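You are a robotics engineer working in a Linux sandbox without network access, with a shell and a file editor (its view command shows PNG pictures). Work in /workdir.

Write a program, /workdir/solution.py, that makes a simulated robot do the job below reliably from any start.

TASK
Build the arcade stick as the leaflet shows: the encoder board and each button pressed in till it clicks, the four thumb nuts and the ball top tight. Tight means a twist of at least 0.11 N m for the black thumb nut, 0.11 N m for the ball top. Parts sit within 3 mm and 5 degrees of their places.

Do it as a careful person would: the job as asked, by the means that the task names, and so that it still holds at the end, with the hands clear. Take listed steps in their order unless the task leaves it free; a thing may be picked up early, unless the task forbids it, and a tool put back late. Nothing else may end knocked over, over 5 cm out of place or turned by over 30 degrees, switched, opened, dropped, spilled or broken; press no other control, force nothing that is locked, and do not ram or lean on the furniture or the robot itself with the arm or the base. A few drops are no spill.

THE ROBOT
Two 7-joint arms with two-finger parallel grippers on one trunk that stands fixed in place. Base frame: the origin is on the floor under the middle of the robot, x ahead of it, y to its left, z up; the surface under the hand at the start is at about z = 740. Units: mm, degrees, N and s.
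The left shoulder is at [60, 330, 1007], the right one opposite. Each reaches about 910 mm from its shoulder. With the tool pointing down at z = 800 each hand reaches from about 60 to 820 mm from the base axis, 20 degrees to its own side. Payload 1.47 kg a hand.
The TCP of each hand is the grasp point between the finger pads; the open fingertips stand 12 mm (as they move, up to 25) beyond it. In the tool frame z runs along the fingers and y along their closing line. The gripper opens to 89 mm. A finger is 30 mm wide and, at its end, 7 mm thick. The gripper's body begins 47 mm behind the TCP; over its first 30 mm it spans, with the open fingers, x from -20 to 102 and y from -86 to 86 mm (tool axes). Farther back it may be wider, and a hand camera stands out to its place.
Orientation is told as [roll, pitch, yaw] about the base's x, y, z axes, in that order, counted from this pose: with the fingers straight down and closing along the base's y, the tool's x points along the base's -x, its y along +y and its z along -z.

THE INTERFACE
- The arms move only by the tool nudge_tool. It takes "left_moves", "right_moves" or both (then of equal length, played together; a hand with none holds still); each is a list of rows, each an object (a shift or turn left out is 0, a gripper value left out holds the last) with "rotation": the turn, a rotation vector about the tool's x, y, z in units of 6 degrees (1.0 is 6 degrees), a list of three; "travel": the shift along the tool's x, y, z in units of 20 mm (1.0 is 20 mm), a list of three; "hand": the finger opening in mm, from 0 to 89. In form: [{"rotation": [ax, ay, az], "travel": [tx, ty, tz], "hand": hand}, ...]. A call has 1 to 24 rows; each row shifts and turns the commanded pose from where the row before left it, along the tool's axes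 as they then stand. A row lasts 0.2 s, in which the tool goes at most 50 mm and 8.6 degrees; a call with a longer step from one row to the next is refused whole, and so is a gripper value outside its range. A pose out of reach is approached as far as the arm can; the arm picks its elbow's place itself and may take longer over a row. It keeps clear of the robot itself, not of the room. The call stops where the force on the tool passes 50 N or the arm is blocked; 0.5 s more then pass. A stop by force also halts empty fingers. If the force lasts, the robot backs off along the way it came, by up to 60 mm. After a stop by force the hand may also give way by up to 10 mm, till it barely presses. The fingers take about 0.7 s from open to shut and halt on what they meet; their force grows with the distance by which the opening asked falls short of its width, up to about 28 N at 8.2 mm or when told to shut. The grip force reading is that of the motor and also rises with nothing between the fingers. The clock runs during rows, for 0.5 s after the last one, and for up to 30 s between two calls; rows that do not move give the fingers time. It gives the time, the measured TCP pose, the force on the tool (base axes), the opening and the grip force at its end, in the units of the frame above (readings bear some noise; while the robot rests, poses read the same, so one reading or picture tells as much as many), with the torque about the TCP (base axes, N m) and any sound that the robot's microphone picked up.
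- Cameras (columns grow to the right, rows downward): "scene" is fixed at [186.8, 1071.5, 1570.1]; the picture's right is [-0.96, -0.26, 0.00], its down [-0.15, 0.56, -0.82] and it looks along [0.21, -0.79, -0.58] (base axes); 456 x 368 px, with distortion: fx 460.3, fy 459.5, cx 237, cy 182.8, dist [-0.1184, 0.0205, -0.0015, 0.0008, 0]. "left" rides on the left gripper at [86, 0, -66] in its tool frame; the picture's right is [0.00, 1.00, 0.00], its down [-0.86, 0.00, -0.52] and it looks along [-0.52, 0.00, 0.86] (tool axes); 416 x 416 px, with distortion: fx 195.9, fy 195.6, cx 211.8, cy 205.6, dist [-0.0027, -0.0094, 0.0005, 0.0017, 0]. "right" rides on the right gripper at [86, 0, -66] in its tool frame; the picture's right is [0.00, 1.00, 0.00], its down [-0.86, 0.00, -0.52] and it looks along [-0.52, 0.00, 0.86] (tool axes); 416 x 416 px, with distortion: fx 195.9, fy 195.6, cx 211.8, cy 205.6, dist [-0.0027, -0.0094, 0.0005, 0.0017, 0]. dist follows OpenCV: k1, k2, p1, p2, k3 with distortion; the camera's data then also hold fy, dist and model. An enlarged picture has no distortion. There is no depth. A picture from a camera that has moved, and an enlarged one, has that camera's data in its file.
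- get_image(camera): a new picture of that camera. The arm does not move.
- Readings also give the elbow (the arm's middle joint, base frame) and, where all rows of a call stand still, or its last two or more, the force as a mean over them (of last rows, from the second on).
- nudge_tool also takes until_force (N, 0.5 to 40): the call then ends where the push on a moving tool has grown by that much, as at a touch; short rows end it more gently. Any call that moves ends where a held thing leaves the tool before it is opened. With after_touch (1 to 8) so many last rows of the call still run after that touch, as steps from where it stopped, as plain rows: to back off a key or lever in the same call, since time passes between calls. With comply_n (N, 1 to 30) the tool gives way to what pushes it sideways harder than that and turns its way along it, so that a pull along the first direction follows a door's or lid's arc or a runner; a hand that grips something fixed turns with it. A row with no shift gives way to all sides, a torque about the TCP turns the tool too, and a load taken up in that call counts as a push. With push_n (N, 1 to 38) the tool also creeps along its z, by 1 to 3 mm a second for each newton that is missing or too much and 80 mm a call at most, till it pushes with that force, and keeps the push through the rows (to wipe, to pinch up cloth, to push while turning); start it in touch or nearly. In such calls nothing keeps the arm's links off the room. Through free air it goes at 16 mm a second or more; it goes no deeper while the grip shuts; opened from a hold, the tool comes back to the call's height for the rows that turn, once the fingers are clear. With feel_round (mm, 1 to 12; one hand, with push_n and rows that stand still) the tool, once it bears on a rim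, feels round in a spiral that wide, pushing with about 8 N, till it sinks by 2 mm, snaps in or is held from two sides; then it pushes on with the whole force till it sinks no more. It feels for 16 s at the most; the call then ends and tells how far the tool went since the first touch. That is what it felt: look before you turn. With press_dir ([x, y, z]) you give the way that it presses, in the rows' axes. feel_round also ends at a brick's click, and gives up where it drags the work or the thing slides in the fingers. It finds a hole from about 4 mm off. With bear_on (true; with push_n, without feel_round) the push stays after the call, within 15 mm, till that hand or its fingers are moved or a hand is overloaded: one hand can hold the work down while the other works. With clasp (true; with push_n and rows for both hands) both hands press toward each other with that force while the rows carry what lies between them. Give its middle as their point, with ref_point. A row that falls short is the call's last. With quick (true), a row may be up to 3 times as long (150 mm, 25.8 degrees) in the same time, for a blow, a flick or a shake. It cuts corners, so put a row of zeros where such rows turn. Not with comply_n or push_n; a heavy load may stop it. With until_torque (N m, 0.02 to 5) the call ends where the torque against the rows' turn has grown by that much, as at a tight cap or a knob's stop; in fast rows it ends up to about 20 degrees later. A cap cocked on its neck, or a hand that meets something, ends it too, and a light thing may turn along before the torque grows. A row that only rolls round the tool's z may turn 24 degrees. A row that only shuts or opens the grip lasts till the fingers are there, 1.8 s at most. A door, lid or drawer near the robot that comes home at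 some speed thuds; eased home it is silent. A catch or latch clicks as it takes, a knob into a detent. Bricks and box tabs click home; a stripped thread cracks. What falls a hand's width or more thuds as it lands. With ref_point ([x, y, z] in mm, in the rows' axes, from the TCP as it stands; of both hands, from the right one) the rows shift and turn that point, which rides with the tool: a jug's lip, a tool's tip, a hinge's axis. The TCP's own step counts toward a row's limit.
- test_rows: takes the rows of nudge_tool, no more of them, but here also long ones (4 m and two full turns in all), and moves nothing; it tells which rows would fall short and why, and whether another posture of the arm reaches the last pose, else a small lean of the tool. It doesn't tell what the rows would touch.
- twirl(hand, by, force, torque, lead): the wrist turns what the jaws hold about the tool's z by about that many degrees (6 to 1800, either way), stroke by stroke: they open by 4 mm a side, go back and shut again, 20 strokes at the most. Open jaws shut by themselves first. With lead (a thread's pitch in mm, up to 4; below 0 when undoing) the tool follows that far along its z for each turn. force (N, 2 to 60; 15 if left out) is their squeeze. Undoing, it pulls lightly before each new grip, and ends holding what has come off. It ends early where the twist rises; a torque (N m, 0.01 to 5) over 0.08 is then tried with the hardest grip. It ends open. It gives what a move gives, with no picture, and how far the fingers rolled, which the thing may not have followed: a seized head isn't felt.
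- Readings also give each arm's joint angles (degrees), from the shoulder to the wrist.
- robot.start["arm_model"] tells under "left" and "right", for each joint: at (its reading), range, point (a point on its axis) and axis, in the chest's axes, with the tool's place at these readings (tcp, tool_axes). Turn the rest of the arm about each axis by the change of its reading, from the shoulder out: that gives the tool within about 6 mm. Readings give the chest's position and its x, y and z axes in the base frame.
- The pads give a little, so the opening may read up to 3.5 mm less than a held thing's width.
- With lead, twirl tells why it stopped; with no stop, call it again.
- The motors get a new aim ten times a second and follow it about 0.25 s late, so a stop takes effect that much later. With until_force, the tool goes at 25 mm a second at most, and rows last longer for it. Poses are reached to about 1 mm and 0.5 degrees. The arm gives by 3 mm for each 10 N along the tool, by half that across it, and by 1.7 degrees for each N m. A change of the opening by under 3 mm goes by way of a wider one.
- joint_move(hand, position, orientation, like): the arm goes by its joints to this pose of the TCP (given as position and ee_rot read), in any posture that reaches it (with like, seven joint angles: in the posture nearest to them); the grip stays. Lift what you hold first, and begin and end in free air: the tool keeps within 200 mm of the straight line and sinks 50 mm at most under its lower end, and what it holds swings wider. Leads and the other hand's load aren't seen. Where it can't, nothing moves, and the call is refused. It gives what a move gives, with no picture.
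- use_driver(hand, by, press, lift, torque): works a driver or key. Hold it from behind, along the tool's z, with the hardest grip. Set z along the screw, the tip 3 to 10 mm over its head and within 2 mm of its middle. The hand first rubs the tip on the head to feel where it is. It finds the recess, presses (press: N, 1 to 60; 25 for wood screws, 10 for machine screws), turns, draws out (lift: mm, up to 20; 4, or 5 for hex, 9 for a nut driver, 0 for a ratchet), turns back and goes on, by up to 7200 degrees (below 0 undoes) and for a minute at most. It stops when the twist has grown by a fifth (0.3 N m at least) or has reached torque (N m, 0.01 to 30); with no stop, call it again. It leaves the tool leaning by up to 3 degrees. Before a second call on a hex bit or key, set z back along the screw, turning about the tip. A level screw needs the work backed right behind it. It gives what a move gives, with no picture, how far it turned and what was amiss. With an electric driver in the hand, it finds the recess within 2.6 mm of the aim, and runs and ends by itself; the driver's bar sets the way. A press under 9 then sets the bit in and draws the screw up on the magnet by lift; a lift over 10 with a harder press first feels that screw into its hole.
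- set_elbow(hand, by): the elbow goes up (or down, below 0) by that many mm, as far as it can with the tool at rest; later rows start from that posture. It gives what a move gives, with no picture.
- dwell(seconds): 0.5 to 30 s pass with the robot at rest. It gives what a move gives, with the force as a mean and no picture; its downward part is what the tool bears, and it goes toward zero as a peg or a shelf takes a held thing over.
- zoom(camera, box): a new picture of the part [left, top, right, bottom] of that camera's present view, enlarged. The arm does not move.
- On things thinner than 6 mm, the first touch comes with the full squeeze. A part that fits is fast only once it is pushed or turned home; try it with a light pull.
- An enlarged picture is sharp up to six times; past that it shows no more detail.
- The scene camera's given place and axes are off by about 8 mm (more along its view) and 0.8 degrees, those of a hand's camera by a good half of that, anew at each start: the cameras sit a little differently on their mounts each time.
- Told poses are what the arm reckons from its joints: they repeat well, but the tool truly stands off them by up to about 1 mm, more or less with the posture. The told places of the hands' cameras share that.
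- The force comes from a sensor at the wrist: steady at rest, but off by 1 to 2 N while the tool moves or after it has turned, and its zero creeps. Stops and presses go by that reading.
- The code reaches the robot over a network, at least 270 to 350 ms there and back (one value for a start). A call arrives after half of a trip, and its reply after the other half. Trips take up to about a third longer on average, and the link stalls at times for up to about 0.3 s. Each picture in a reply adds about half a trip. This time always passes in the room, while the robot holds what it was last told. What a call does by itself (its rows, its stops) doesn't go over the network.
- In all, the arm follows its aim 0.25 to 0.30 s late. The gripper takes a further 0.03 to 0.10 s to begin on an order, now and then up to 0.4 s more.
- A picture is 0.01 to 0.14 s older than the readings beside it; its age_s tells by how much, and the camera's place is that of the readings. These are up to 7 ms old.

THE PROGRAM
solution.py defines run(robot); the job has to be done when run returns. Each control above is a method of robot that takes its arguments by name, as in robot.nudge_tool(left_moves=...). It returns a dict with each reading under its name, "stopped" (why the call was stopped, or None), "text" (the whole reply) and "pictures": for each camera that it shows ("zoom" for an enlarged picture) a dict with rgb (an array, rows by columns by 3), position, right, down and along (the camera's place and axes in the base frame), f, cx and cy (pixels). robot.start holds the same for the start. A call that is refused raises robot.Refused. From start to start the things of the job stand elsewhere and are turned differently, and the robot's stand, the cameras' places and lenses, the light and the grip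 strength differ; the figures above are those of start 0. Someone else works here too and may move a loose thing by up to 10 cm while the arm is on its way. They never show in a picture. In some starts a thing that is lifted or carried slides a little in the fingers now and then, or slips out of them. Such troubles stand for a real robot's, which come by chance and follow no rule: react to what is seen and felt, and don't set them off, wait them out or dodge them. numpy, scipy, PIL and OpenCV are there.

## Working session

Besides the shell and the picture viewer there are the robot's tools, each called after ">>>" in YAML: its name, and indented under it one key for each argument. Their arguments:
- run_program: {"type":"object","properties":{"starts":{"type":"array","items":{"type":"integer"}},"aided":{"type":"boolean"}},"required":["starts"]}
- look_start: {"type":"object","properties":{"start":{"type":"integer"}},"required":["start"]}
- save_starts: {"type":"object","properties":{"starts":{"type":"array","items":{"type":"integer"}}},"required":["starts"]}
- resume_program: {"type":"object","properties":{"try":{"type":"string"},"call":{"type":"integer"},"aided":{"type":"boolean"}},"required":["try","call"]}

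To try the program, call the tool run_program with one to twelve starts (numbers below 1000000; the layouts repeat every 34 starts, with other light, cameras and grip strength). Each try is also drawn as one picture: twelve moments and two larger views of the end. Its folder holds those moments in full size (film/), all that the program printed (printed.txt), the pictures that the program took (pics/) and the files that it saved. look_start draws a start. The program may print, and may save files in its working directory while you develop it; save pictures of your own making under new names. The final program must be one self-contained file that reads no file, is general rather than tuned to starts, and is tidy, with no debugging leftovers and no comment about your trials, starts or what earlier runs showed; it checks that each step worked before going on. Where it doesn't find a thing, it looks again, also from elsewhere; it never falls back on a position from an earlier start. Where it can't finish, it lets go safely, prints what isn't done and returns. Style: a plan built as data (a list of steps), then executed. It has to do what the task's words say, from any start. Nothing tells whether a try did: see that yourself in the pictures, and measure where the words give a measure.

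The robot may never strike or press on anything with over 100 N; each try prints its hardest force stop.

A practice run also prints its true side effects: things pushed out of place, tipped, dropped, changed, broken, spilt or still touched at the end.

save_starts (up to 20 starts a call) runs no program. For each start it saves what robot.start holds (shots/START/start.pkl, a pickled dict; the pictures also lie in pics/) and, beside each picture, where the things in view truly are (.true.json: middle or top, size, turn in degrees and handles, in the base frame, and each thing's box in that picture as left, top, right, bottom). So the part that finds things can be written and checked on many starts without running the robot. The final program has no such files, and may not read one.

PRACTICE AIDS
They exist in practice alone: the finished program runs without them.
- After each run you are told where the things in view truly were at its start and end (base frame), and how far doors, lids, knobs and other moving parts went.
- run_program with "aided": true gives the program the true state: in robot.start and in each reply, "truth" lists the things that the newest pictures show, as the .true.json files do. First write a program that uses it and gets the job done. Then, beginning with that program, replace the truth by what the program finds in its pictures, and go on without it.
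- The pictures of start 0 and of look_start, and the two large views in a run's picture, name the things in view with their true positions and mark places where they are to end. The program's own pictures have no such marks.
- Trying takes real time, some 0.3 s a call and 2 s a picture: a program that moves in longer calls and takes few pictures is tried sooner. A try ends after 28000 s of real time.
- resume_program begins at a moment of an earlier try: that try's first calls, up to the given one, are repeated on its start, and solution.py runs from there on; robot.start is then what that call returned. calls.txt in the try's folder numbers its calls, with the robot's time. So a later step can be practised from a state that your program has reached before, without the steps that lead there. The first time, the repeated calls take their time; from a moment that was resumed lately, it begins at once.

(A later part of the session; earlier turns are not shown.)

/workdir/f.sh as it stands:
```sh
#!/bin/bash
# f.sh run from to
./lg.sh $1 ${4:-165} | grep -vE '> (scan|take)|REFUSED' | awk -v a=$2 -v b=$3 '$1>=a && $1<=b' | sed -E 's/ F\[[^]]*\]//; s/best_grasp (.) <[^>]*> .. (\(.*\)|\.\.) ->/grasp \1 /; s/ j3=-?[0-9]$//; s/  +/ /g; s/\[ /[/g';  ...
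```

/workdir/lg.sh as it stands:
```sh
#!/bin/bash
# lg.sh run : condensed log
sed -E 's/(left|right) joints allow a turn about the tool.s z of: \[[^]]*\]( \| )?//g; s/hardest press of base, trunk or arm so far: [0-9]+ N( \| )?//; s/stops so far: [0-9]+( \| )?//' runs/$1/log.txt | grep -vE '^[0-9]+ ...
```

View /workdir/my/m.png

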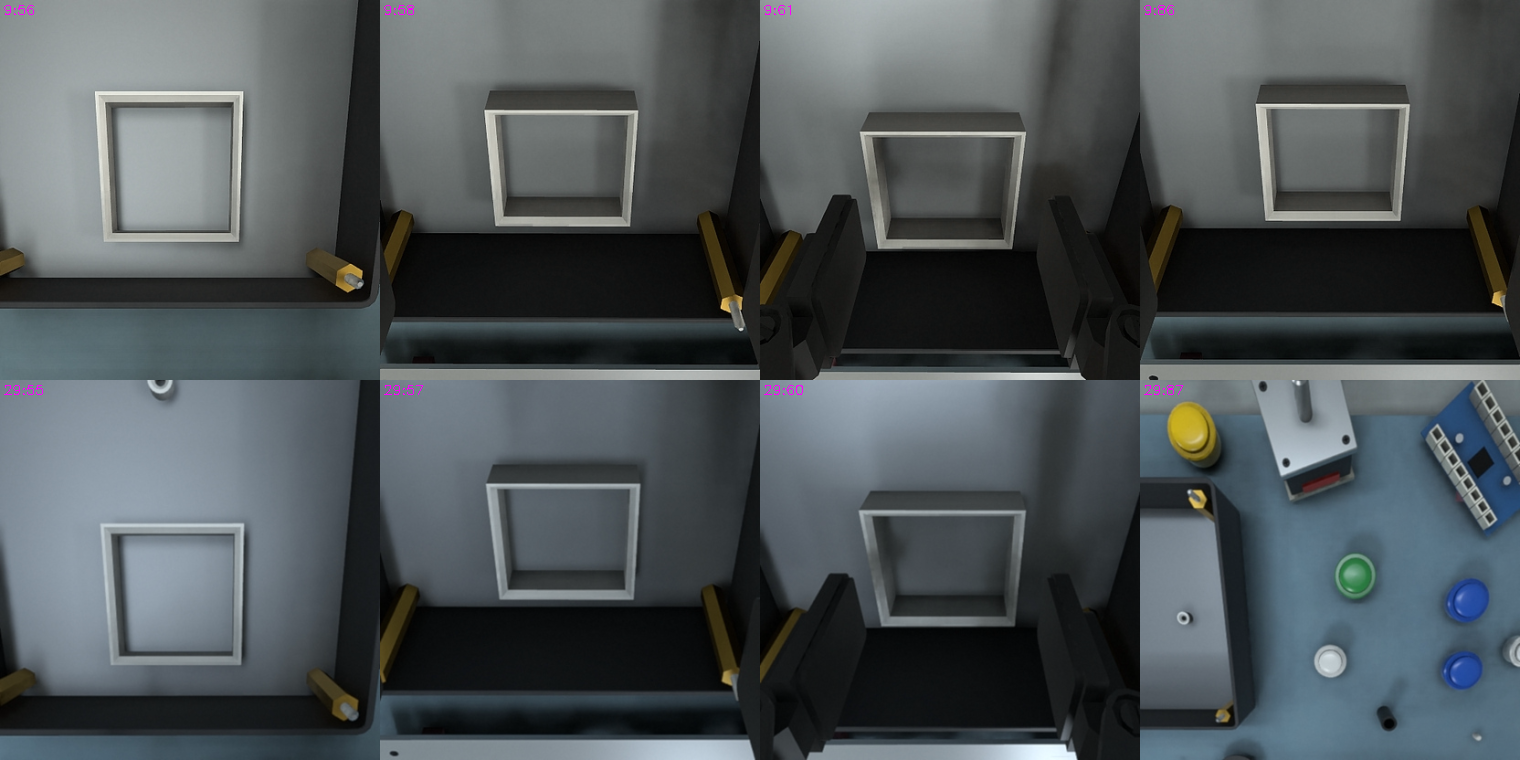

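```bash
cd /workdir && ./f.sh 023_start4 53 185 230 | awk '!/twirl/ || (++n%4==1) || /asked for/'; ./f.sh 023_start17 117 300 230 | awk '!/twirl/ || (++n%6==1) || /asked for/'
```

```text
53 138s ===== fit the lever unit at (-4, 78) cpu 45
57 157s inspect L < lever [418.7 174. 786.5] t0 0.61> -> None 
62 171s inspect R < lever [413.3 -255.6 797.5] t0 0.82> -> None 
68 186s inspect R < lever [383.5 -261.5 797.5] t0 0.73> -> <white lever [383.2 -261. 797.5] t0 0.60> TRUE[unit [0.2 -1. 0.5] t0] 
68 186s best_grasp R <white lever [383.2 -261. 797.5] t0 1.00> -> G([383.2 -261. 808.1]y-159.0t0 c0.1 gap10.3 o63) 
70 192s feel R [383.2 -261. 838.1]y-159.0t0 -> -0.33 at [0.2 -0.3 -0.3]
71 192s still (v71) [0. 0.3 0. ] 0.61
73 197s feel R [383.2 -261. 808.1]y-159.0t0 -> 0.17 at [0.7 0.1 0.2]
75 201s > carry R [427.5 183.7 845.1]y-89.5t0
79 211s in_fingers v79 <white lever [427.3 182.9 834.2] t0 1.00> -> <white lever [428.7 182.8 834.3] t1 0.67> TRUE[unit [-0.3 0.8 1.3] t0] 
80 213s feel R [427.5 183.7 835.1]y-89.5t0 -> -0.15 at [-0.3 -0.6 -0.2] j3=13
83 222s feel R [427.5 183.7 811.1]y-89.5t0 -> 3.35 at [-0.1 0.6 3.3] j3=13
90 231s inspect R <white lever [428.3 183.1 802.5] t0 1.00> -> <white lever [427.7 183.6 802.5] t0 0.57> TRUE[unit [-1.3 0.6 0.5] t0] 
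92 234s > move_case [433. 105.3 806.5]y0.4t0
92 234s ===== fit the shaft sleeve at (-4, 78) cpu 58
96 239s inspect R <black shaft [416.5 -196. 768. ] t0 0.81> -> <black shaft [417. -194.9 768. ] t0 0.84> TRUE[sleeve [0. 0.1 1. ] t0] 
96 239s best_grasp R <black shaft [417. -194.9 768. ] t0 1.00> -> G([417. -194.9 797.1]y-150.0t0 c0.1 gap19.1 o25) 
98 246s feel R [417. -194.9 827.1]y-150.0t0 -> 0.48 at [0.4 0.6 0.5]
99 246s still (v99) [0.4 -0.2 0. ] 0.89
101 250s feel R [417. -194.9 797.1]y-150.0t0 -> 0.48 at [-0. -0.7 0.5]
103 254s > carry R [427.5 183.4 909.2]y-149.4t0
107 263s in_fingers v107 <black shaft [427.5 183.2 880.1] t0 1.00> -> <black shaft [427.9 182.3 880.2] t0 0.68> TRUE[sleeve [-1.1 0.3 1.2] t2] 
108 265s feel R [427.5 183.4 899.2]y-149.4t0 -> 0.95 at [-0.2 -0.1 1. ] j3=16
112 276s feel R [427.5 183.4 849.7]y-149.4t0 -> 2.75 at [0.4 0.3 2.8] j3=16
119 284s inspect R <black shaft [428.5 183.3 821.5] t0 1.00> -> <black shaft [427.9 183.6 821.5] t0 0.76> TRUE[unit [-1.1 0.6 19.5] t0] TRUE[sleeve [-1.1 0.6 0.5] t0] 
121 287s > move_case [433.1 105.2 806.5]y0.4t0
121 287s ===== fit the ball top at (-4, 78) cpu 60
125 293s inspect R <red large [491.6 -323.7 753.5] t0 0.78> -> <red large [490.9 -323.6 753.5] t0 0.68> TRUE[button [-0.1 0.4 0.5] t0] 
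129 299s with_hole (v127,v129) <red ball [310.9 -287. 768.7] t0 0.85> -> None 
129 299s inspect R <red large [311.9 -286.4 764.5] t0 0.61> -> <red ball [310.9 -287. 768.7] t0 0.85> 
129 299s best_grasp R <red ball [310.9 -287. 768.7] t0 1.00> -> G([310.9 -287. 784.4]y-135.0t0 c0.1 gap9.4 o46) 
131 306s feel R [310.9 -287. 814.4]y-135.0t0 -> -0.78 at [0.4 0.3 -0.8] j3=27
132 306s still (v132) [1.9 0.8 0. ] 0.65
134 311s feel R [310.9 -287. 784.4]y-135.0t0 -> 0.82 at [0.7 -0.3 0.8] j3=28
136 314s > carry R [427.9 183.5 896.9]y-132.4t0
141 329s in_fingers v141 <red ball [427.9 182.7 879.6] t0 1.00> -> <red ball [429.6 182.8 878.4] t0 0.72> 
142 331s feel R [427.9 183.5 886.9]y-132.4t0 -> -0.99 at [-0. -0.3 -1. ] j3=44
145 336s feel R [427.9 183.5 876.5]y-132.4t0 -> 4.21 at [0.2 -0.1 4.2] j3=44
146 344s twirl fingers rolled: 81.0 | strokes: 2 by=81 tq=0.16 j3=19.1 j7=95.3 [428.3, 184.4, 880.6]
154 391s twirl fingers rolled: 197.0 | strokes: 2 by=197 tq=0.16 j3=1.1 j7=91.7 [427.9, 183.4, 878.4]
162 439s twirl fingers rolled: 196.0 | strokes: 2 by=196 tq=0.16 j3=0.2 j7=91.3 [427.8, 184.1, 876.7]
168 482s twirl fingers rolled: 107.0 | strokes: 3 | stopped: the twist at the wrist rose to the torque asked for by=197 tq=0.16 j3=25.4 j7=-41.8 [428.1, 183.5, 875.5]
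174 493s feel R [427.8 183.4 894.8]y-74.1t0 -> 3.75 at [0.4 0.3 3.8]
174 493s probe R [427.8 183.4 873.4] 9 3 -> 0.75 
178 497s > move_case [432.5 105.1 806.5]y0.3t0
178 497s > recover 
180 502s !! the arcade stick is built
180 502s end cpu 62

117 292s > move_case [433.4 105.2 806.1]y0.2t0
117 292s ===== fit the ball top at (-4, 78) cpu 50
121 298s inspect L <red large [335.2 -85.4 764.1] t0 0.72> -> <red large [334. -85.4 764.1] t0 0.71> TRUE[button [-0. -0.4 0.1] t0] 
126 308s inspect R <red large [331.3 -297.3 764.1] t180 0.65> -> <red large [330.1 -295.6 764.1] t0 0.72> TRUE[button [1.1 0.4 0.1] t0] 
130 316s with_hole (v128,v130) <red ball [260. -350.3 757.4] t0 0.80> -> <red ball [260. -350.3 757.4] t131 0.80> 
130 316s inspect R <red large [261.2 -349.1 753.1] t0 0.61> -> <red ball [260. -350.3 757.4] t131 0.80> 
130 316s best_grasp R <red ball [260. -350.3 757.4] t131 1.00> -> G([259.8 -343.9 776.5]y89.8t20 c10.6 gap1.3 o46) 
130 316s best_grasp L <red ball [260. -350.3 757.4] t131 1.00> -> None 
133 330s feel R [259.5 -354.2 804.7]y89.8t20 -> -0.60 at [-1. -0.1 -0.6]
134 330s still (v134) [-0.7 -0.6 0. ] 0.67
136 335s feel R [259.8 -343.9 776.5]y89.8t20 -> 0.69 at [0.4 -0.7 0.5]
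138 338s > set_down R
138 338s > carry R [440.8 -173.3 806.4]y149.8t30
140 345s feel R [440.8 -173.3 790.4]y149.8t30 -> 0.35 at [1. -0.8 0.4] j3=104
142 349s feel R [440.8 -173.3 768.4]y149.8t30 -> 11.85 at [1.1 -0.7 11.9] j3=108
149 359s with_hole (v147,v149) <red ball [475.5 -199. 768.4] t0 0.83> -> <red ball [475.5 -199. 768.4] t157 0.83> 
149 359s inspect R <red ball [458. -183.5 772. ] t81 1.00> -> <red ball [475.5 -199. 768.4] t157 0.83> 
149 359s best_grasp R <red ball [475.5 -199. 768.4] t157 1.00> -> G([483.9 -202.4 784.1]y164.1t30 c1.4 gap3.1 o46) 
152 368s feel R [497.9 -207.9 810.1]y164.1t30 -> -0.68 at [-1.1 0. -0.7]
153 368s still (v153) [1.3 -0.6 0. ] 0.82
155 373s feel R [483.9 -202.4 784.1]y164.1t30 -> 0.59 at [0.3 -0.1 0.5]
157 377s > set_down R
157 377s > carry R [448.3 -186.5 814.7]y-150.9t30
159 384s feel R [448.3 -186.5 798.7]y-150.9t30 -> 0.37 at [-0.3 -0. 0.4] j3=-53
161 388s feel R [448.3 -186.5 776.7]y-150.9t30 -> 8.97 at [-0.1 0.8 9. ] j3=-51
167 398s with_hole (v165,v167) <red ball [461.7 -183.2 768.4] t0 0.81> -> None 
167 398s inspect R <red ball [456.9 -181.9 769.2] t96 1.00> -> <red ball [461.7 -183.2 768.4] t0 0.81> 
167 398s best_grasp R <red ball [461.7 -183.2 768.4] t0 1.00> -> G([461.7 -183.2 784. ]y-150.0t0 c0.1 gap9.4 o46) 
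169 405s feel R [461.7 -183.2 814. ]y-150.0t0 -> -0.73 at [0. -0.6 -0.7]
170 405s still (v170) [0.1 0.2 0. ] 0.79
172 410s feel R [461.7 -183.2 784. ]y-150.0t0 -> 0.97 at [0.3 0.3 1. ]
174 413s > carry R [429.5 183.6 896. ]y-124.2t0
178 423s in_fingers v178 <red ball [429.6 183. 879.3] t0 1.00> -> <red ball [430. 182.8 879.2] t0 0.84> 
179 425s feel R [429.5 183.6 886. ]y-124.2t0 -> -0.74 at [0. -0.9 -0.7] j3=15
182 430s feel R [429.5 183.6 875.6]y-124.2t0 -> 6.16 at [-0.1 0.5 6.2] j3=15
185 435s feel R [428.9 184.1 875.6]y-124.2t0 -> 6.16 at [0.2 -0.1 6.2] j3=15
188 440s feel R [429.6 182.6 875.6]y-124.2t0 -> 6.16 at [-0.1 0.4 6.2] j3=15
191 444s feel R [430.1 184.5 875.6]y-124.2t0 -> 6.36 at [0.3 -0.1 6.4] j3=15
194 449s feel R [428.3 183.4 875.6]y-124.2t0 -> 6.26 at [0. -0.3 6.3] j3=15
197 454s feel R [430.6 182.9 875.6]y-124.2t0 -> 6.16 at [-0.2 0. 6.2] j3=15
200 459s feel R [429.1 185. 875.6]y-124.2t0 -> 6.06 at [0.2 0.1 6.1] j3=15
203 464s feel R [428.8 182.2 875.6]y-124.2t0 -> 6.16 at [0.1 0.4 6.2] j3=15
206 470s feel R [431. 184.2 875.6]y-124.2t0 -> 6.16 at [-0.1 -0.6 6.2] j3=15
209 475s feel R [427.9 184.3 875.6]y-124.2t0 -> 6.06 at [-0.2 0.1 6.1] j3=15
212 480s feel R [430.2 181.9 875.6]y-124.2t0 -> 6.36 at [0.2 0.2 6.4] j3=15
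215 485s feel R [430.1 185.4 875.6]y-124.2t0 -> 6.06 at [-0.1 -0.2 6.1] j3=15
218 490s feel R [427.8 182.6 875.6]y-124.2t0 -> 5.86 at [-0.4 -0.1 5.9] j3=15
221 495s feel R [431.5 183.1 875.6]y-124.2t0 -> 6.16 at [0.1 0.4 6.2] j3=15
224 500s feel R [428.3 185.3 875.6]y-124.2t0 -> 6.16 at [0.1 0.2 6.2] j3=15
224 500s !! fit the ball top at (-4, 78): the ball top does not go in
224 500s > recover 
224 500s > set_down R
224 500s > carry R [457.1 -182.5 814.9]y-120.0t0
227 510s feel R [457.1 -182.5 798.9]y-120.0t0 -> 0.30 at [-0.1 0.5 0.3]
229 515s feel R [457.1 -182.5 776.9]y-120.0t0 -> 8.00 at [0.2 0.7 8. ]
235 524s with_hole (v233,v235) <red ball [441.4 -167.6 768.4] t0 0.81> -> None 
235 524s inspect R <red ball [457.3 -182.1 768.4] t0 1.00> -> <red ball [441.4 -167.6 768.4] t0 0.81> 
237 528s with_hole (v237) <red ball [441.4 -167.6 768.4] t0 1.00> -> <red ball [441.4 -167.6 768.4] t108 1.00> 
237 528s best_grasp R <red ball [441.4 -167.6 768.4] t108 1.00> -> G([448.5 -162.1 784.1]y-136.0t30 c1.8 gap2.9 o46) 
240 537s feel R [460.4 -152.9 810.1]y-136.0t30 -> -0.38 at [-0.8 -0.3 -0.4]
241 537s still (v241) [-0. 0.3 0. ] 0.77
243 543s feel R [448.5 -162.1 784.1]y-136.0t30 -> 0.21 at [0.3 -0.5 0.3]
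245 546s > set_down R
245 546s > carry R [448.3 -186.4 813.6]y-151.0t30
247 552s feel R [448.3 -186.4 797.6]y-151.0t30 -> 0.24 at [0.7 0.3 0.2] j3=-31
249 557s feel R [448.3 -186.4 775.6]y-151.0t30 -> 9.24 at [0.8 0.2 9.2] j3=-30
255 565s with_hole (v253,v255) <red ball [457.5 -184.4 768.4] t0 0.80> -> None 
255 565s inspect R <red ball [457.7 -182.5 769.1] t48 1.00> -> <red ball [457.5 -184.4 768.4] t48 0.80> 
255 565s best_grasp R <red ball [457.5 -184.4 768.4] t48 1.00> -> G([465.9 -181. 784.1]y-151.0t30 c1.6 gap2.9 o46) 
257 573s feel R [479.7 -175.2 810.1]y-151.0t30 -> 0.12 at [-1.1 0.2 0.1]
258 573s still (v258) [1.1 0.5 0. ] 0.75
260 578s feel R [465.9 -181. 784.1]y-151.0t30 -> 0.01 at [0.2 -0.5 0. ]
262 582s > set_down R
262 582s > carry R [451.8 -184.9 815.8]y-150.3t18
264 587s feel R [451.8 -184.9 799.8]y-150.3t18 -> -0.10 at [0.6 -0.5 -0.1]
266 591s feel R [451.8 -184.9 777.8]y-150.3t18 -> 8.00 at [0.7 0.7 8. ]
272 599s with_hole (v270,v272) <red ball [460.6 -180.7 768.4] t0 0.83> -> None 
272 599s inspect R <red ball [457.6 -182. 768.4] t0 1.00> -> <red ball [460.6 -180.7 768.4] t0 0.83> 
274 603s with_hole (v274) <red ball [460.6 -180.7 768.4] t0 1.00> -> None 
276 609s with_hole (v276) <red ball [460.6 -180.7 768.4] t0 1.00> -> None 
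278 612s with_hole (v278) <red ball [460.6 -180.7 768.4] t0 1.00> -> None 
280 615s with_hole (v280) <red ball [460.6 -180.7 768.4] t0 1.00> -> None 
280 615s best_grasp R <red ball [460.6 -180.7 768.4] t0 1.00> -> G([460.6 -180.6 784. ]y-105.0t0 c0.1 gap9.3 o46) 
283 623s feel R [460.7 -180.6 814. ]y-105.0t0 -> -0.43 at [-0.2 -0.4 -0.4]
284 623s still (v284) [0.1 1.7 0. ] 0.86
286 628s feel R [460.6 -180.6 784. ]y-105.0t0 -> -0.13 at [-0.6 0.5 -0.1]
288 632s > look_under R
288 632s > carry R [413.8 -109.8 796.1]y-105.0t0
292 639s in_fingers v292 <red ball [414.4 -110.1 946.2] t90 1.00> -> <red ball [415.1 -109.3 946.3] t90 0.85> 
294 644s with_hole (v294) <red ball [414.4 -110.1 946.2] t90 1.00> -> <red ball [414.4 -110.1 946.2] t95 1.00> 
295 649s > set_down R
295 649s > carry R [457.5 -181.5 814. ]y-180.0t5
298 658s feel R [457.5 -181.5 798. ]y-180.0t5 -> -0.35 at [-0.4 -0.1 -0.3]
300 663s feel R [457.5 -181.5 776. ]y-180.0t5 -> 8.55 at [-0.2 0.1 8.6]
```

```bash
cd /workdir && ./f.sh 023_start17 300 530 200 | grep -vE 'feel.*(814|798|799)|still|carry' | awk '!/twirl/ || (++n%5==1) || /asked for/'; for s in 6 20 29; do echo == $s; ./lg.sh 023_start$s 180 | sed -n '/fit the shaft sleeve/,$p' | grep -E 'feel|probe|asked for|with_hole|nudge|in_fingers' | sed -E 's/ F\[[^]]*\]//; s/  +/ /g; s/<[^>]*> ->/->/'; done
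```

```text
300 663s feel R [457.5 -181.5 776. ]y-180.0t5 -> 8.55 at [-0.2 0.1 8.6]
306 671s with_hole (v304,v306) <red ball [457. -184.7 768.4] t0 0.81> -> None 
306 671s inspect R <red ball [456.8 -182.7 768.9] t0 1.00> -> <red ball [457. -184.7 768.4] t0 0.81> 
308 675s with_hole (v308) <red ball [457. -184.7 768.4] t0 1.00> -> None 
310 681s with_hole (v310) <red ball [457. -184.7 768.4] t0 1.00> -> None 
312 684s with_hole (v312) <red ball [457. -184.7 768.4] t0 1.00> -> None 
314 687s with_hole (v314) <red ball [457. -184.7 768.4] t0 1.00> -> None 
314 687s best_grasp R <red ball [457. -184.7 768.4] t0 1.00> -> G([456.9 -184.7 784. ]y-105.0t0 c0.1 gap9.3 o46) 
320 700s feel R [456.9 -184.7 784. ]y-105.0t0 -> 0.37 at [0.3 0.1 0.4]
322 704s > look_under R
326 711s in_fingers v326 <red ball [414.1 -110.1 945.5] t90 1.00> -> <red ball [414.9 -109.3 945.6] t90 0.80> 
328 716s with_hole (v328) <red ball [414.1 -110.1 945.5] t90 1.00> -> <red ball [414.1 -110.1 945.5] t95 1.00> 
329 720s > set_down R
334 733s feel R [457.1 -181.4 776.5]y-180.0t5 -> 8.55 at [0.1 0. 8.6]
340 741s with_hole (v338,v340) <red ball [457.3 -184.5 768.4] t0 0.79> -> None 
340 741s inspect R <red ball [457. -182.7 768.9] t0 1.00> -> <red ball [457.3 -184.5 768.4] t0 0.79> 
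342 745s with_hole (v342) <red ball [457.3 -184.5 768.4] t0 1.00> -> None 
344 751s with_hole (v344) <red ball [457.3 -184.5 768.4] t0 1.00> -> None 
346 754s with_hole (v346) <red ball [457.3 -184.5 768.4] t0 1.00> -> None 
348 758s with_hole (v348) <red ball [457.3 -184.5 768.4] t0 1.00> -> None 
348 758s best_grasp R <red ball [457.3 -184.5 768.4] t0 1.00> -> G([457.3 -184.5 784. ]y-105.0t0 c0.1 gap9.4 o46) 
354 770s feel R [457.3 -184.5 784. ]y-105.0t0 -> 0.47 at [-0.3 0.2 0.5]
356 774s > look_under R
360 782s in_fingers v360 <red ball [414.5 -110.5 946.3] t90 1.00> -> <red ball [415.1 -109.8 946.4] t90 0.89> 
362 786s with_hole (v362) <red ball [414.5 -110.5 946.3] t90 1.00> -> <red ball [414.5 -110.5 946.3] t95 1.00> 
363 791s > set_down R
368 804s feel R [457.2 -181.4 776.5]y-180.0t5 -> 8.46 at [0.1 -0.3 8.5]
374 812s with_hole (v372,v374) <red ball [457.5 -184.6 768.4] t0 0.80> -> None 
374 812s inspect R <red ball [457.1 -183. 768.8] t0 1.00> -> <red ball [457.5 -184.6 768.4] t0 0.80> 
376 816s with_hole (v376) <red ball [457.5 -184.6 768.4] t0 1.00> -> None 
378 822s with_hole (v378) <red ball [457.5 -184.6 768.4] t0 1.00> -> None 
380 826s with_hole (v380) <red ball [457.5 -184.6 768.4] t0 1.00> -> None 
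382 829s with_hole (v382) <red ball [457.5 -184.6 768.4] t0 1.00> -> None 
382 829s best_grasp R <red ball [457.5 -184.6 768.4] t0 1.00> -> G([457.4 -184.6 784. ]y-105.0t0 c0.1 gap9.3 o46) 
388 842s feel R [457.4 -184.6 784. ]y-105.0t0 -> 0.47 at [0.1 -0.6 0.5]
390 845s > look_under R
394 853s in_fingers v394 <red ball [414.2 -110.1 946.5] t90 1.00> -> <red ball [414.9 -109.3 946.4] t90 0.80> 
396 857s with_hole (v396) <red ball [414.2 -110.1 946.5] t90 1.00> -> <red ball [414.2 -110.1 946.5] t95 1.00> 
397 862s > set_down R
402 875s feel R [456.6 -181.5 777. ]y-180.0t4 -> 8.55 at [-0.2 0.5 8.5]
408 883s with_hole (v406,v408) <red ball [457. -184.3 768.4] t0 0.78> -> None 
408 883s inspect R <red ball [456.8 -182.3 768.9] t0 1.00> -> <red ball [457. -184.3 768.4] t0 0.78> 
410 887s with_hole (v410) <red ball [457. -184.3 768.4] t0 1.00> -> None 
412 893s with_hole (v412) <red ball [457. -184.3 768.4] t0 1.00> -> None 
414 896s with_hole (v414) <red ball [457. -184.3 768.4] t0 1.00> -> None 
416 900s with_hole (v416) <red ball [457. -184.3 768.4] t0 1.00> -> None 
416 900s best_grasp R <red ball [457. -184.3 768.4] t0 1.00> -> G([457.1 -184.3 784. ]y-105.0t0 c0.1 gap9.3 o46) 
422 912s feel R [457.1 -184.3 784. ]y-105.0t0 -> -0.43 at [0.2 0.1 -0.4]
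424 916s > look_under R
428 924s in_fingers v428 <red ball [414.3 -110.2 946.2] t90 1.00> -> <red ball [414.7 -109.8 945.8] t90 0.84> 
430 928s with_hole (v430) <red ball [414.3 -110.2 946.2] t90 1.00> -> <red ball [414.3 -110.2 946.2] t93 1.00> 
436 946s in_fingers v436 <red ball [429.4 183.6 879.8] t0 1.00> -> <red ball [429.8 183.6 879.6] t0 0.86> 
437 948s feel R [428.7 184. 885.1]y-120.0t3 -> 0.28 at [0.2 -0.2 0.3] j3=13
440 954s feel R [428.7 184. 874.7]y-120.0t3 -> 3.58 at [-0.4 0.1 3.6] j3=13
441 961s twirl fingers rolled: 103.0 | strokes: 2 by=103 tq=0.16 j3=-5.1 j7=98.5 [428.6, 183.8, 878.2]
451 1022s twirl fingers rolled: 198.0 | strokes: 2 by=198 tq=0.16 j3=-1.1 j7=92.6 [424.1, 186.7, 887.0]
461 1084s twirl fingers rolled: 0.0 | strokes: 0 | stopped: the jaws are shut, and hold nothing by=209 tq=0.16 j3=35.7 j7=-103.6 [424.4, 185.9, 899.5]
471 1103s twirl fingers rolled: 0.0 | strokes: 0 | stopped: the jaws are shut, and hold nothing by=210 tq=0.16 j3=36.0 j7=-105.0 [424.3, 185.9, 899.5]
481 1121s twirl fingers rolled: 0.0 | strokes: 0 | stopped: the jaws are shut, and hold nothing by=210 tq=0.16 j3=36.0 j7=-105.0 [424.3, 186.0, 899.5]
489 1135s feel R [429.3 183.3 893.8]y-5.0t0 -> 5.75 at [0.3 0.1 5.8]
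489 1135s probe R [429.3 183.3 872.5] 9 3 -> 2.75 
489 1135s !! fit the ball top at (-4, 78): the ball top has not run home
489 1135s > recover 
495 1146s feel R [429.3 183.3 893.8]y-5.0t0 -> 5.45 at [-0. 0.5 5.4]
495 1146s probe R [429.3 183.3 872.5] 12 3 -> 2.45 
499 1156s feel R [429.3 183.3 873.2]y-125.7t0 -> -0.02 at [0.6 -0. -0. ]
506 1200s twirl fingers rolled: 196.0 | strokes: 2 by=196 tq=0.16 j3=-2.1 j7=91.4 [429.6, 183.0, 871.9]
508 1221s twirl fingers rolled: 150.0 | strokes: 3 | stopped: the twist at the wrist rose to the torque asked for by=196 tq=0.16 j3=9.3 j7=36.3 [429.3, 182.9, 871.8]
514 1232s feel R [429.3 183.3 893.8]y-158.5t0 -> 3.35 at [-0. 0.1 3.4]
514 1232s probe R [429.3 183.3 872.5] 9 3 -> 0.35 
518 1238s > move_case [433.6 105.4 806.1]y0.1t0
518 1238s > recover 
520 1243s !! the arcade stick is built
520 1243s end cpu 68

== 6
91 210s feel L [ 493.8 -148.3 826.7]y-135.0t0 -> -0.12 at [-0.1 -0.9 -0.1] j3=6
94 216s feel L [ 493.8 -148.3 796.7]y-135.0t0 -> 0.08 at [0.2 0.5 0.1] j3=6
100 228s in_fingers v100 -> <black shaft [427.7 182.5 878.4] t2 0.76> TRUE[sleeve [-0.3 -0.5 -0.6] t0] 
101 230s feel L [429.1 183.3 898. ]y-134.8t0 -> -0.45 at [-1.1 -0.6 -0.4] j3=-2
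104 236s feel L [429.1 183.3 848.6]y-134.8t0 -> 34.95 at [ 0.2 -0.3 35. ] j3=-2
105 242s nudge_tool the left tool went since the first touch: [0.0, -0.1, -32.4] | stopped in row 3 (left hand): it sank and bears again, or is held from two sides; the commande
129 282s with_hole (v127,v129) -> None 
131 288s feel R [ 356.8 -253.3 814. ]y135.0t0 -> -0.98 at [-0.1 -0. -1. ] j3=-14
134 293s feel R [ 356.8 -253.3 784. ]y135.0t0 -> 0.82 at [ 0.4 -0.3 0.8] j3=-15
140 307s in_fingers v140 -> <red ball [429.8 183.1 879.6] t0 0.87> 
141 310s feel R [429.6 183.1 886.4]y-130.8t0 -> 0.31 at [-0.3 -0.5 0.3] j3=6
144 315s feel R [429.6 183.1 876. ]y-130.8t0 -> 3.21 at [ 0.1 -0.1 3.2] j3=6
167 460s twirl fingers rolled: 83.0 | strokes: 3 | stopped: the twist at the wrist rose to the torque asked for by=196 tq=0.16 j3=17.1 j7=0.4 [428.9, 182.5, 874.0]
172 470s feel R [429.2 182.8 894. ]y-119.8t0 -> 3.05 at [0.4 0.2 3. ] j3=17
172 470s probe R [429.2 182.8 872.6] 9 3 -> 0.05 
== 20
94 220s feel L [ 271.4 -218.9 826.2]y150.0t0 -> -0.47 at [ 0.1 -0.2 -0.5] j3=5
97 226s feel L [ 271.4 -218.9 796.2]y150.0t0 -> 0.23 at [0.3 0.5 0.2] j3=3
103 241s in_fingers v103 -> <black shaft [429.6 133.9 878.2] t2 0.67> TRUE[sleeve [-0.4 0.9 -0.8] t2] 
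104 244s feel L [429.3 133.8 897.4]y150.1t0 -> 0.30 at [ 0.1 -0.7 0.3] j3=-15
107 249s feel L [429.3 133.8 847.9]y150.1t0 -> 34.90 at [-0.1 -0.3 34.9] j3=-15
108 271s nudge_tool the left tool went since the first touch: [-5.2, -0.9, 0.9] 
130 303s with_hole (v128,v130) -> None 
132 310s feel R [ 282.6 -320.7 812.6]y-90.0t10 -> -0.40 at [-0.5 -0.4 -0.4] j3=33
135 315s feel R [ 282.6 -325.9 783.1]y-90.0t10 -> 0.17 at [ 0.4 -0.4 0.2] j3=34
139 325s feel R [ 296.7 -133.1 797.3]y-90.0t10 -> 0.70 at [ 0.8 -0.3 0.7] j3=62
141 329s feel R [ 296.7 -133.1 775.3]y-90.0t10 -> 8.00 at [ 0.4 -0.9 8. ] j3=66
148 339s with_hole (v146,v148) -> None 
150 344s feel R [ 297.1 -137.5 813.4]y-105.0t0 -> -0.53 at [-0. -0.5 -0.5] j3=22
153 349s feel R [ 297.1 -137.6 783.4]y-105.0t0 -> 0.17 at [0.4 0.6 0.2] j3=23
159 361s in_fingers v159 -> <red ball [429.7 133.2 878.3] t0 0.86> 
160 364s feel R [430.1 132.9 884.6]y-132.8t0 -> 0.06 at [-0.5 -0.2 0.1] j3=25
163 369s feel R [430.1 132.9 874.2]y-132.8t0 -> 2.86 at [0.7 0.4 2.9] j3=25
186 512s twirl fingers rolled: 84.0 | strokes: 3 | stopped: the twist at the wrist rose to the torque asked for by=197 tq=0.16 j3=19.6 j7=-1.9 [430.1, 132.4, 874.5]
191 522s feel R [429.8 132.6 893.4]y-119.5t0 -> 2.75 at [-0. 0.1 2.8] j3=20
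191 522s probe R [429.8 132.6 872.1] 9 3 -> -0.25 
== 29
122 309s feel L [ 346. -147.7 826.8]y30.0t0 -> 0.03 at [0.4 0.2 0. ] j3=-2
125 314s feel L [ 346. -147.7 796.8]y30.0t0 -> 0.83 at [-0.2 0.6 0.8] j3=-2
131 326s in_fingers v131 -> <black shaft [428.6 182.8 878.7] t2 0.63> TRUE[sleeve [-0.4 0.8 -0.3] t0] 
132 328s feel L [429.2 183.5 899. ]y59.8t0 -> -0.20 at [ 0.2 0.4 -0.2] j3=-22
135 334s feel L [429.2 183.5 849.5]y59.8t0 -> 35.20 at [ 0.3 -0.2 35.2] j3=-22
136 356s nudge_tool the left tool went since the first touch: [-1.3, -0.2, -0.4] 
159 394s with_hole (v157,v159) -> None 
161 400s feel L [ 242. -286.9 814. ]y135.0t0 -> -0.33 at [ 0.5 0.3 -0.3] j3=2
164 406s feel L [ 242. -286.9 784. ]y135.0t0 -> 0.77 at [0.2 0.4 0.8] j3=0
170 420s in_fingers v170 -> <red ball [429.1 182.4 878.8] t0 0.82> 
171 423s feel L [428.8 183.1 886.1]y160.4t0 -> -1.04 at [-0.5 -0.2 -1. ] j3=-20
174 428s feel L [428.8 183.1 875.7]y160.4t0 -> 3.16 at [-0.1 -0.4 3.2] j3=-20
195 563s twirl fingers rolled: 161.0 | strokes: 3 | stopped: the twist at the wrist rose to the torque asked for by=209 tq=0.16 j3=9.3 j7=-11.1 [428.8, 182.4, 873.3]
200 573s feel L [428.9 183.1 894. ]y148.3t0 -> 2.95 at [0.4 0.2 2.9] j3=9
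200 573s probe L [428.9 183.1 872.7] 9 3 -> -0.05 
```

```bash
cd /workdir && ./f.sh 023_start17 440 462 260; ./f.sh 023_start17 499 510 200; ./f.sh 023_start4 145 170 200;  ./f.sh 023_start20 84 120 200 | grep -E 'move_case|inspect|nudge'; ./f.sh 023_start29 135 146 200
```

```text
440 954s feel R [428.7 184. 874.7]y-120.0t3 -> 3.58 at [-0.4 0.1 3.6] j3=13
441 961s twirl fingers rolled: 103.0 | strokes: 2 by=103 tq=0.16 j3=-5.1 j7=98.5 [428.6, 183.8, 878.2]
443 974s twirl fingers rolled: 197.0 | strokes: 2 by=197 tq=0.16 j3=-2.8 j7=92.7 [426.0, 187.5, 878.5]
445 986s twirl fingers rolled: 197.0 | strokes: 2 by=197 tq=0.16 j3=-2.1 j7=92.6 [423.9, 186.7, 880.3]
447 998s twirl fingers rolled: 197.0 | strokes: 2 by=197 tq=0.16 j3=-1.6 j7=92.6 [424.5, 185.7, 882.6]
449 1010s twirl fingers rolled: 197.0 | strokes: 2 by=197 tq=0.16 j3=-1.3 j7=92.5 [425.7, 187.7, 884.6]
451 1022s twirl fingers rolled: 198.0 | strokes: 2 by=198 tq=0.16 j3=-1.1 j7=92.6 [424.1, 186.7, 887.0]
453 1034s twirl fingers rolled: 197.0 | strokes: 2 by=197 tq=0.16 j3=-0.8 j7=92.3 [424.6, 186.6, 889.3]
455 1053s twirl fingers rolled: 29.0 | strokes: 1 | stopped: the grip shut on nothing by=198 tq=0.16 j3=33.5 j7=-91.5 [424.9, 185.8, 899.3]
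457 1063s twirl fingers rolled: 209.0 | strokes: 2 by=209 tq=0.16 j3=-0.3 j7=92.2 [423.8, 186.1, 899.4]
459 1080s twirl fingers rolled: 10.0 | strokes: 1 | stopped: the grip shut on nothing by=198 tq=0.16 j3=31.5 j7=-80.2 [424.3, 186.1, 899.3]
461 1084s twirl fingers rolled: 0.0 | strokes: 0 | stopped: the jaws are shut, and hold nothing by=209 tq=0.16 j3=35.7 j7=-103.6 [424.4, 185.9, 899.5]

499 1156s feel R [429.3 183.3 873.2]y-125.7t0 -> -0.02 at [0.6 -0. -0. ]
500 1164s twirl fingers rolled: 105.0 | strokes: 2 by=105 tq=0.16 j3=-10.6 j7=100.6 [429.5, 183.8, 873.3]
502 1176s twirl fingers rolled: 195.0 | strokes: 2 by=195 tq=0.16 j3=-4.0 j7=93.0 [428.8, 184.2, 873.0]
504 1188s twirl fingers rolled: 196.0 | strokes: 2 by=196 tq=0.16 j3=-2.7 j7=91.5 [428.6, 184.1, 872.3]
506 1200s twirl fingers rolled: 196.0 | strokes: 2 by=196 tq=0.16 j3=-2.1 j7=91.4 [429.6, 183.0, 871.9]
508 1221s twirl fingers rolled: 150.0 | strokes: 3 | stopped: the twist at the wrist rose to the torque asked for by=196 tq=0.16 j3=9.3 j7=36.3 [429.3, 182.9, 871.8]

145 336s feel R [427.9 183.5 876.5]y-132.4t0 -> 4.21 at [0.2 -0.1 4.2] j3=44
146 344s twirl fingers rolled: 81.0 | strokes: 2 by=81 tq=0.16 j3=19.1 j7=95.3 [428.3, 184.4, 880.6]
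148 356s twirl fingers rolled: 197.0 | strokes: 2 by=197 tq=0.16 j3=8.4 j7=87.6 [428.0, 184.1, 880.1]
150 368s twirl fingers rolled: 197.0 | strokes: 2 by=197 tq=0.16 j3=3.1 j7=90.2 [427.9, 183.9, 880.0]
152 379s twirl fingers rolled: 197.0 | strokes: 2 by=197 tq=0.16 j3=1.8 j7=91.7 [427.8, 183.2, 878.9]
154 391s twirl fingers rolled: 197.0 | strokes: 2 by=197 tq=0.16 j3=1.1 j7=91.7 [427.9, 183.4, 878.4]
156 403s twirl fingers rolled: 197.0 | strokes: 2 by=197 tq=0.16 j3=0.9 j7=91.6 [427.9, 183.7, 878.4]
158 415s twirl fingers rolled: 196.0 | strokes: 2 by=196 tq=0.16 j3=0.6 j7=91.3 [428.0, 183.8, 878.3]
160 427s twirl fingers rolled: 196.0 | strokes: 2 by=196 tq=0.16 j3=0.3 j7=91.3 [428.0, 184.1, 877.4]
162 439s twirl fingers rolled: 196.0 | strokes: 2 by=196 tq=0.16 j3=0.2 j7=91.3 [427.8, 184.1, 876.7]
164 451s twirl fingers rolled: 196.0 | strokes: 2 by=196 tq=0.16 j3=0.1 j7=91.5 [427.9, 184.2, 876.5]
166 463s twirl fingers rolled: 196.0 | strokes: 2 by=196 tq=0.16 j3=-0.1 j7=91.6 [427.7, 184.2, 875.7]
168 482s twirl fingers rolled: 107.0 | strokes: 3 | stopped: the twist at the wrist rose to the torque asked for by=197 tq=0.16 j3=25.4 j7=-41.8 [428.1, 183.5, 875.5]

85 202s inspect R <white lever [429.6 133.2 801.5] t0 1.00> -> <white lever [430.7 132.3 801.5] t0 0.60> TRUE[unit [1.7 -0.7 -0.5] t0] 
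87 204s > move_case [433.7 55. 805.5]y0.1t0
92 215s inspect L <black shaft [271.4 -218.3 767. ] t0 0.68> -> <black shaft [271.4 -218.9 767. ] t0 0.79> TRUE[sleeve [0.4 1.1 0. ] t0] 
108 271s nudge_tool the left tool went since the first touch: [-5.2, -0.9, 0.9] 
115 280s inspect L <black shaft [429.6 133. 820.5] t0 1.00> -> <black shaft [428. 133. 820.5] t0 0.61> TRUE[unit [-1. 0. 18.5] t0] TRUE[sleeve [-1. 0. -0.5] t0] 
117 282s > move_case [433.5 55.4 805.5]y0.0t0
135 334s feel L [429.2 183.5 849.5]y59.8t0 -> 35.20 at [0.3 -0.2 35.2] j3=-22
136 356s nudge_tool the left tool went since the first touch: [-1.3, -0.2, -0.4] 
143 364s inspect L <black shaft [428.9 182.8 821.1] t0 1.00> -> <black shaft [428.2 183.6 821.1] t0 0.78> TRUE[unit [0.2 0.6 19.1] t0] TRUE[sleeve [-0.8 0.6 0.1] t0] 
145 367s > move_case [433. 104.9 806.1]y0.1t0
145 367s ===== fit the ball top at (-4, 78) cpu 84
```

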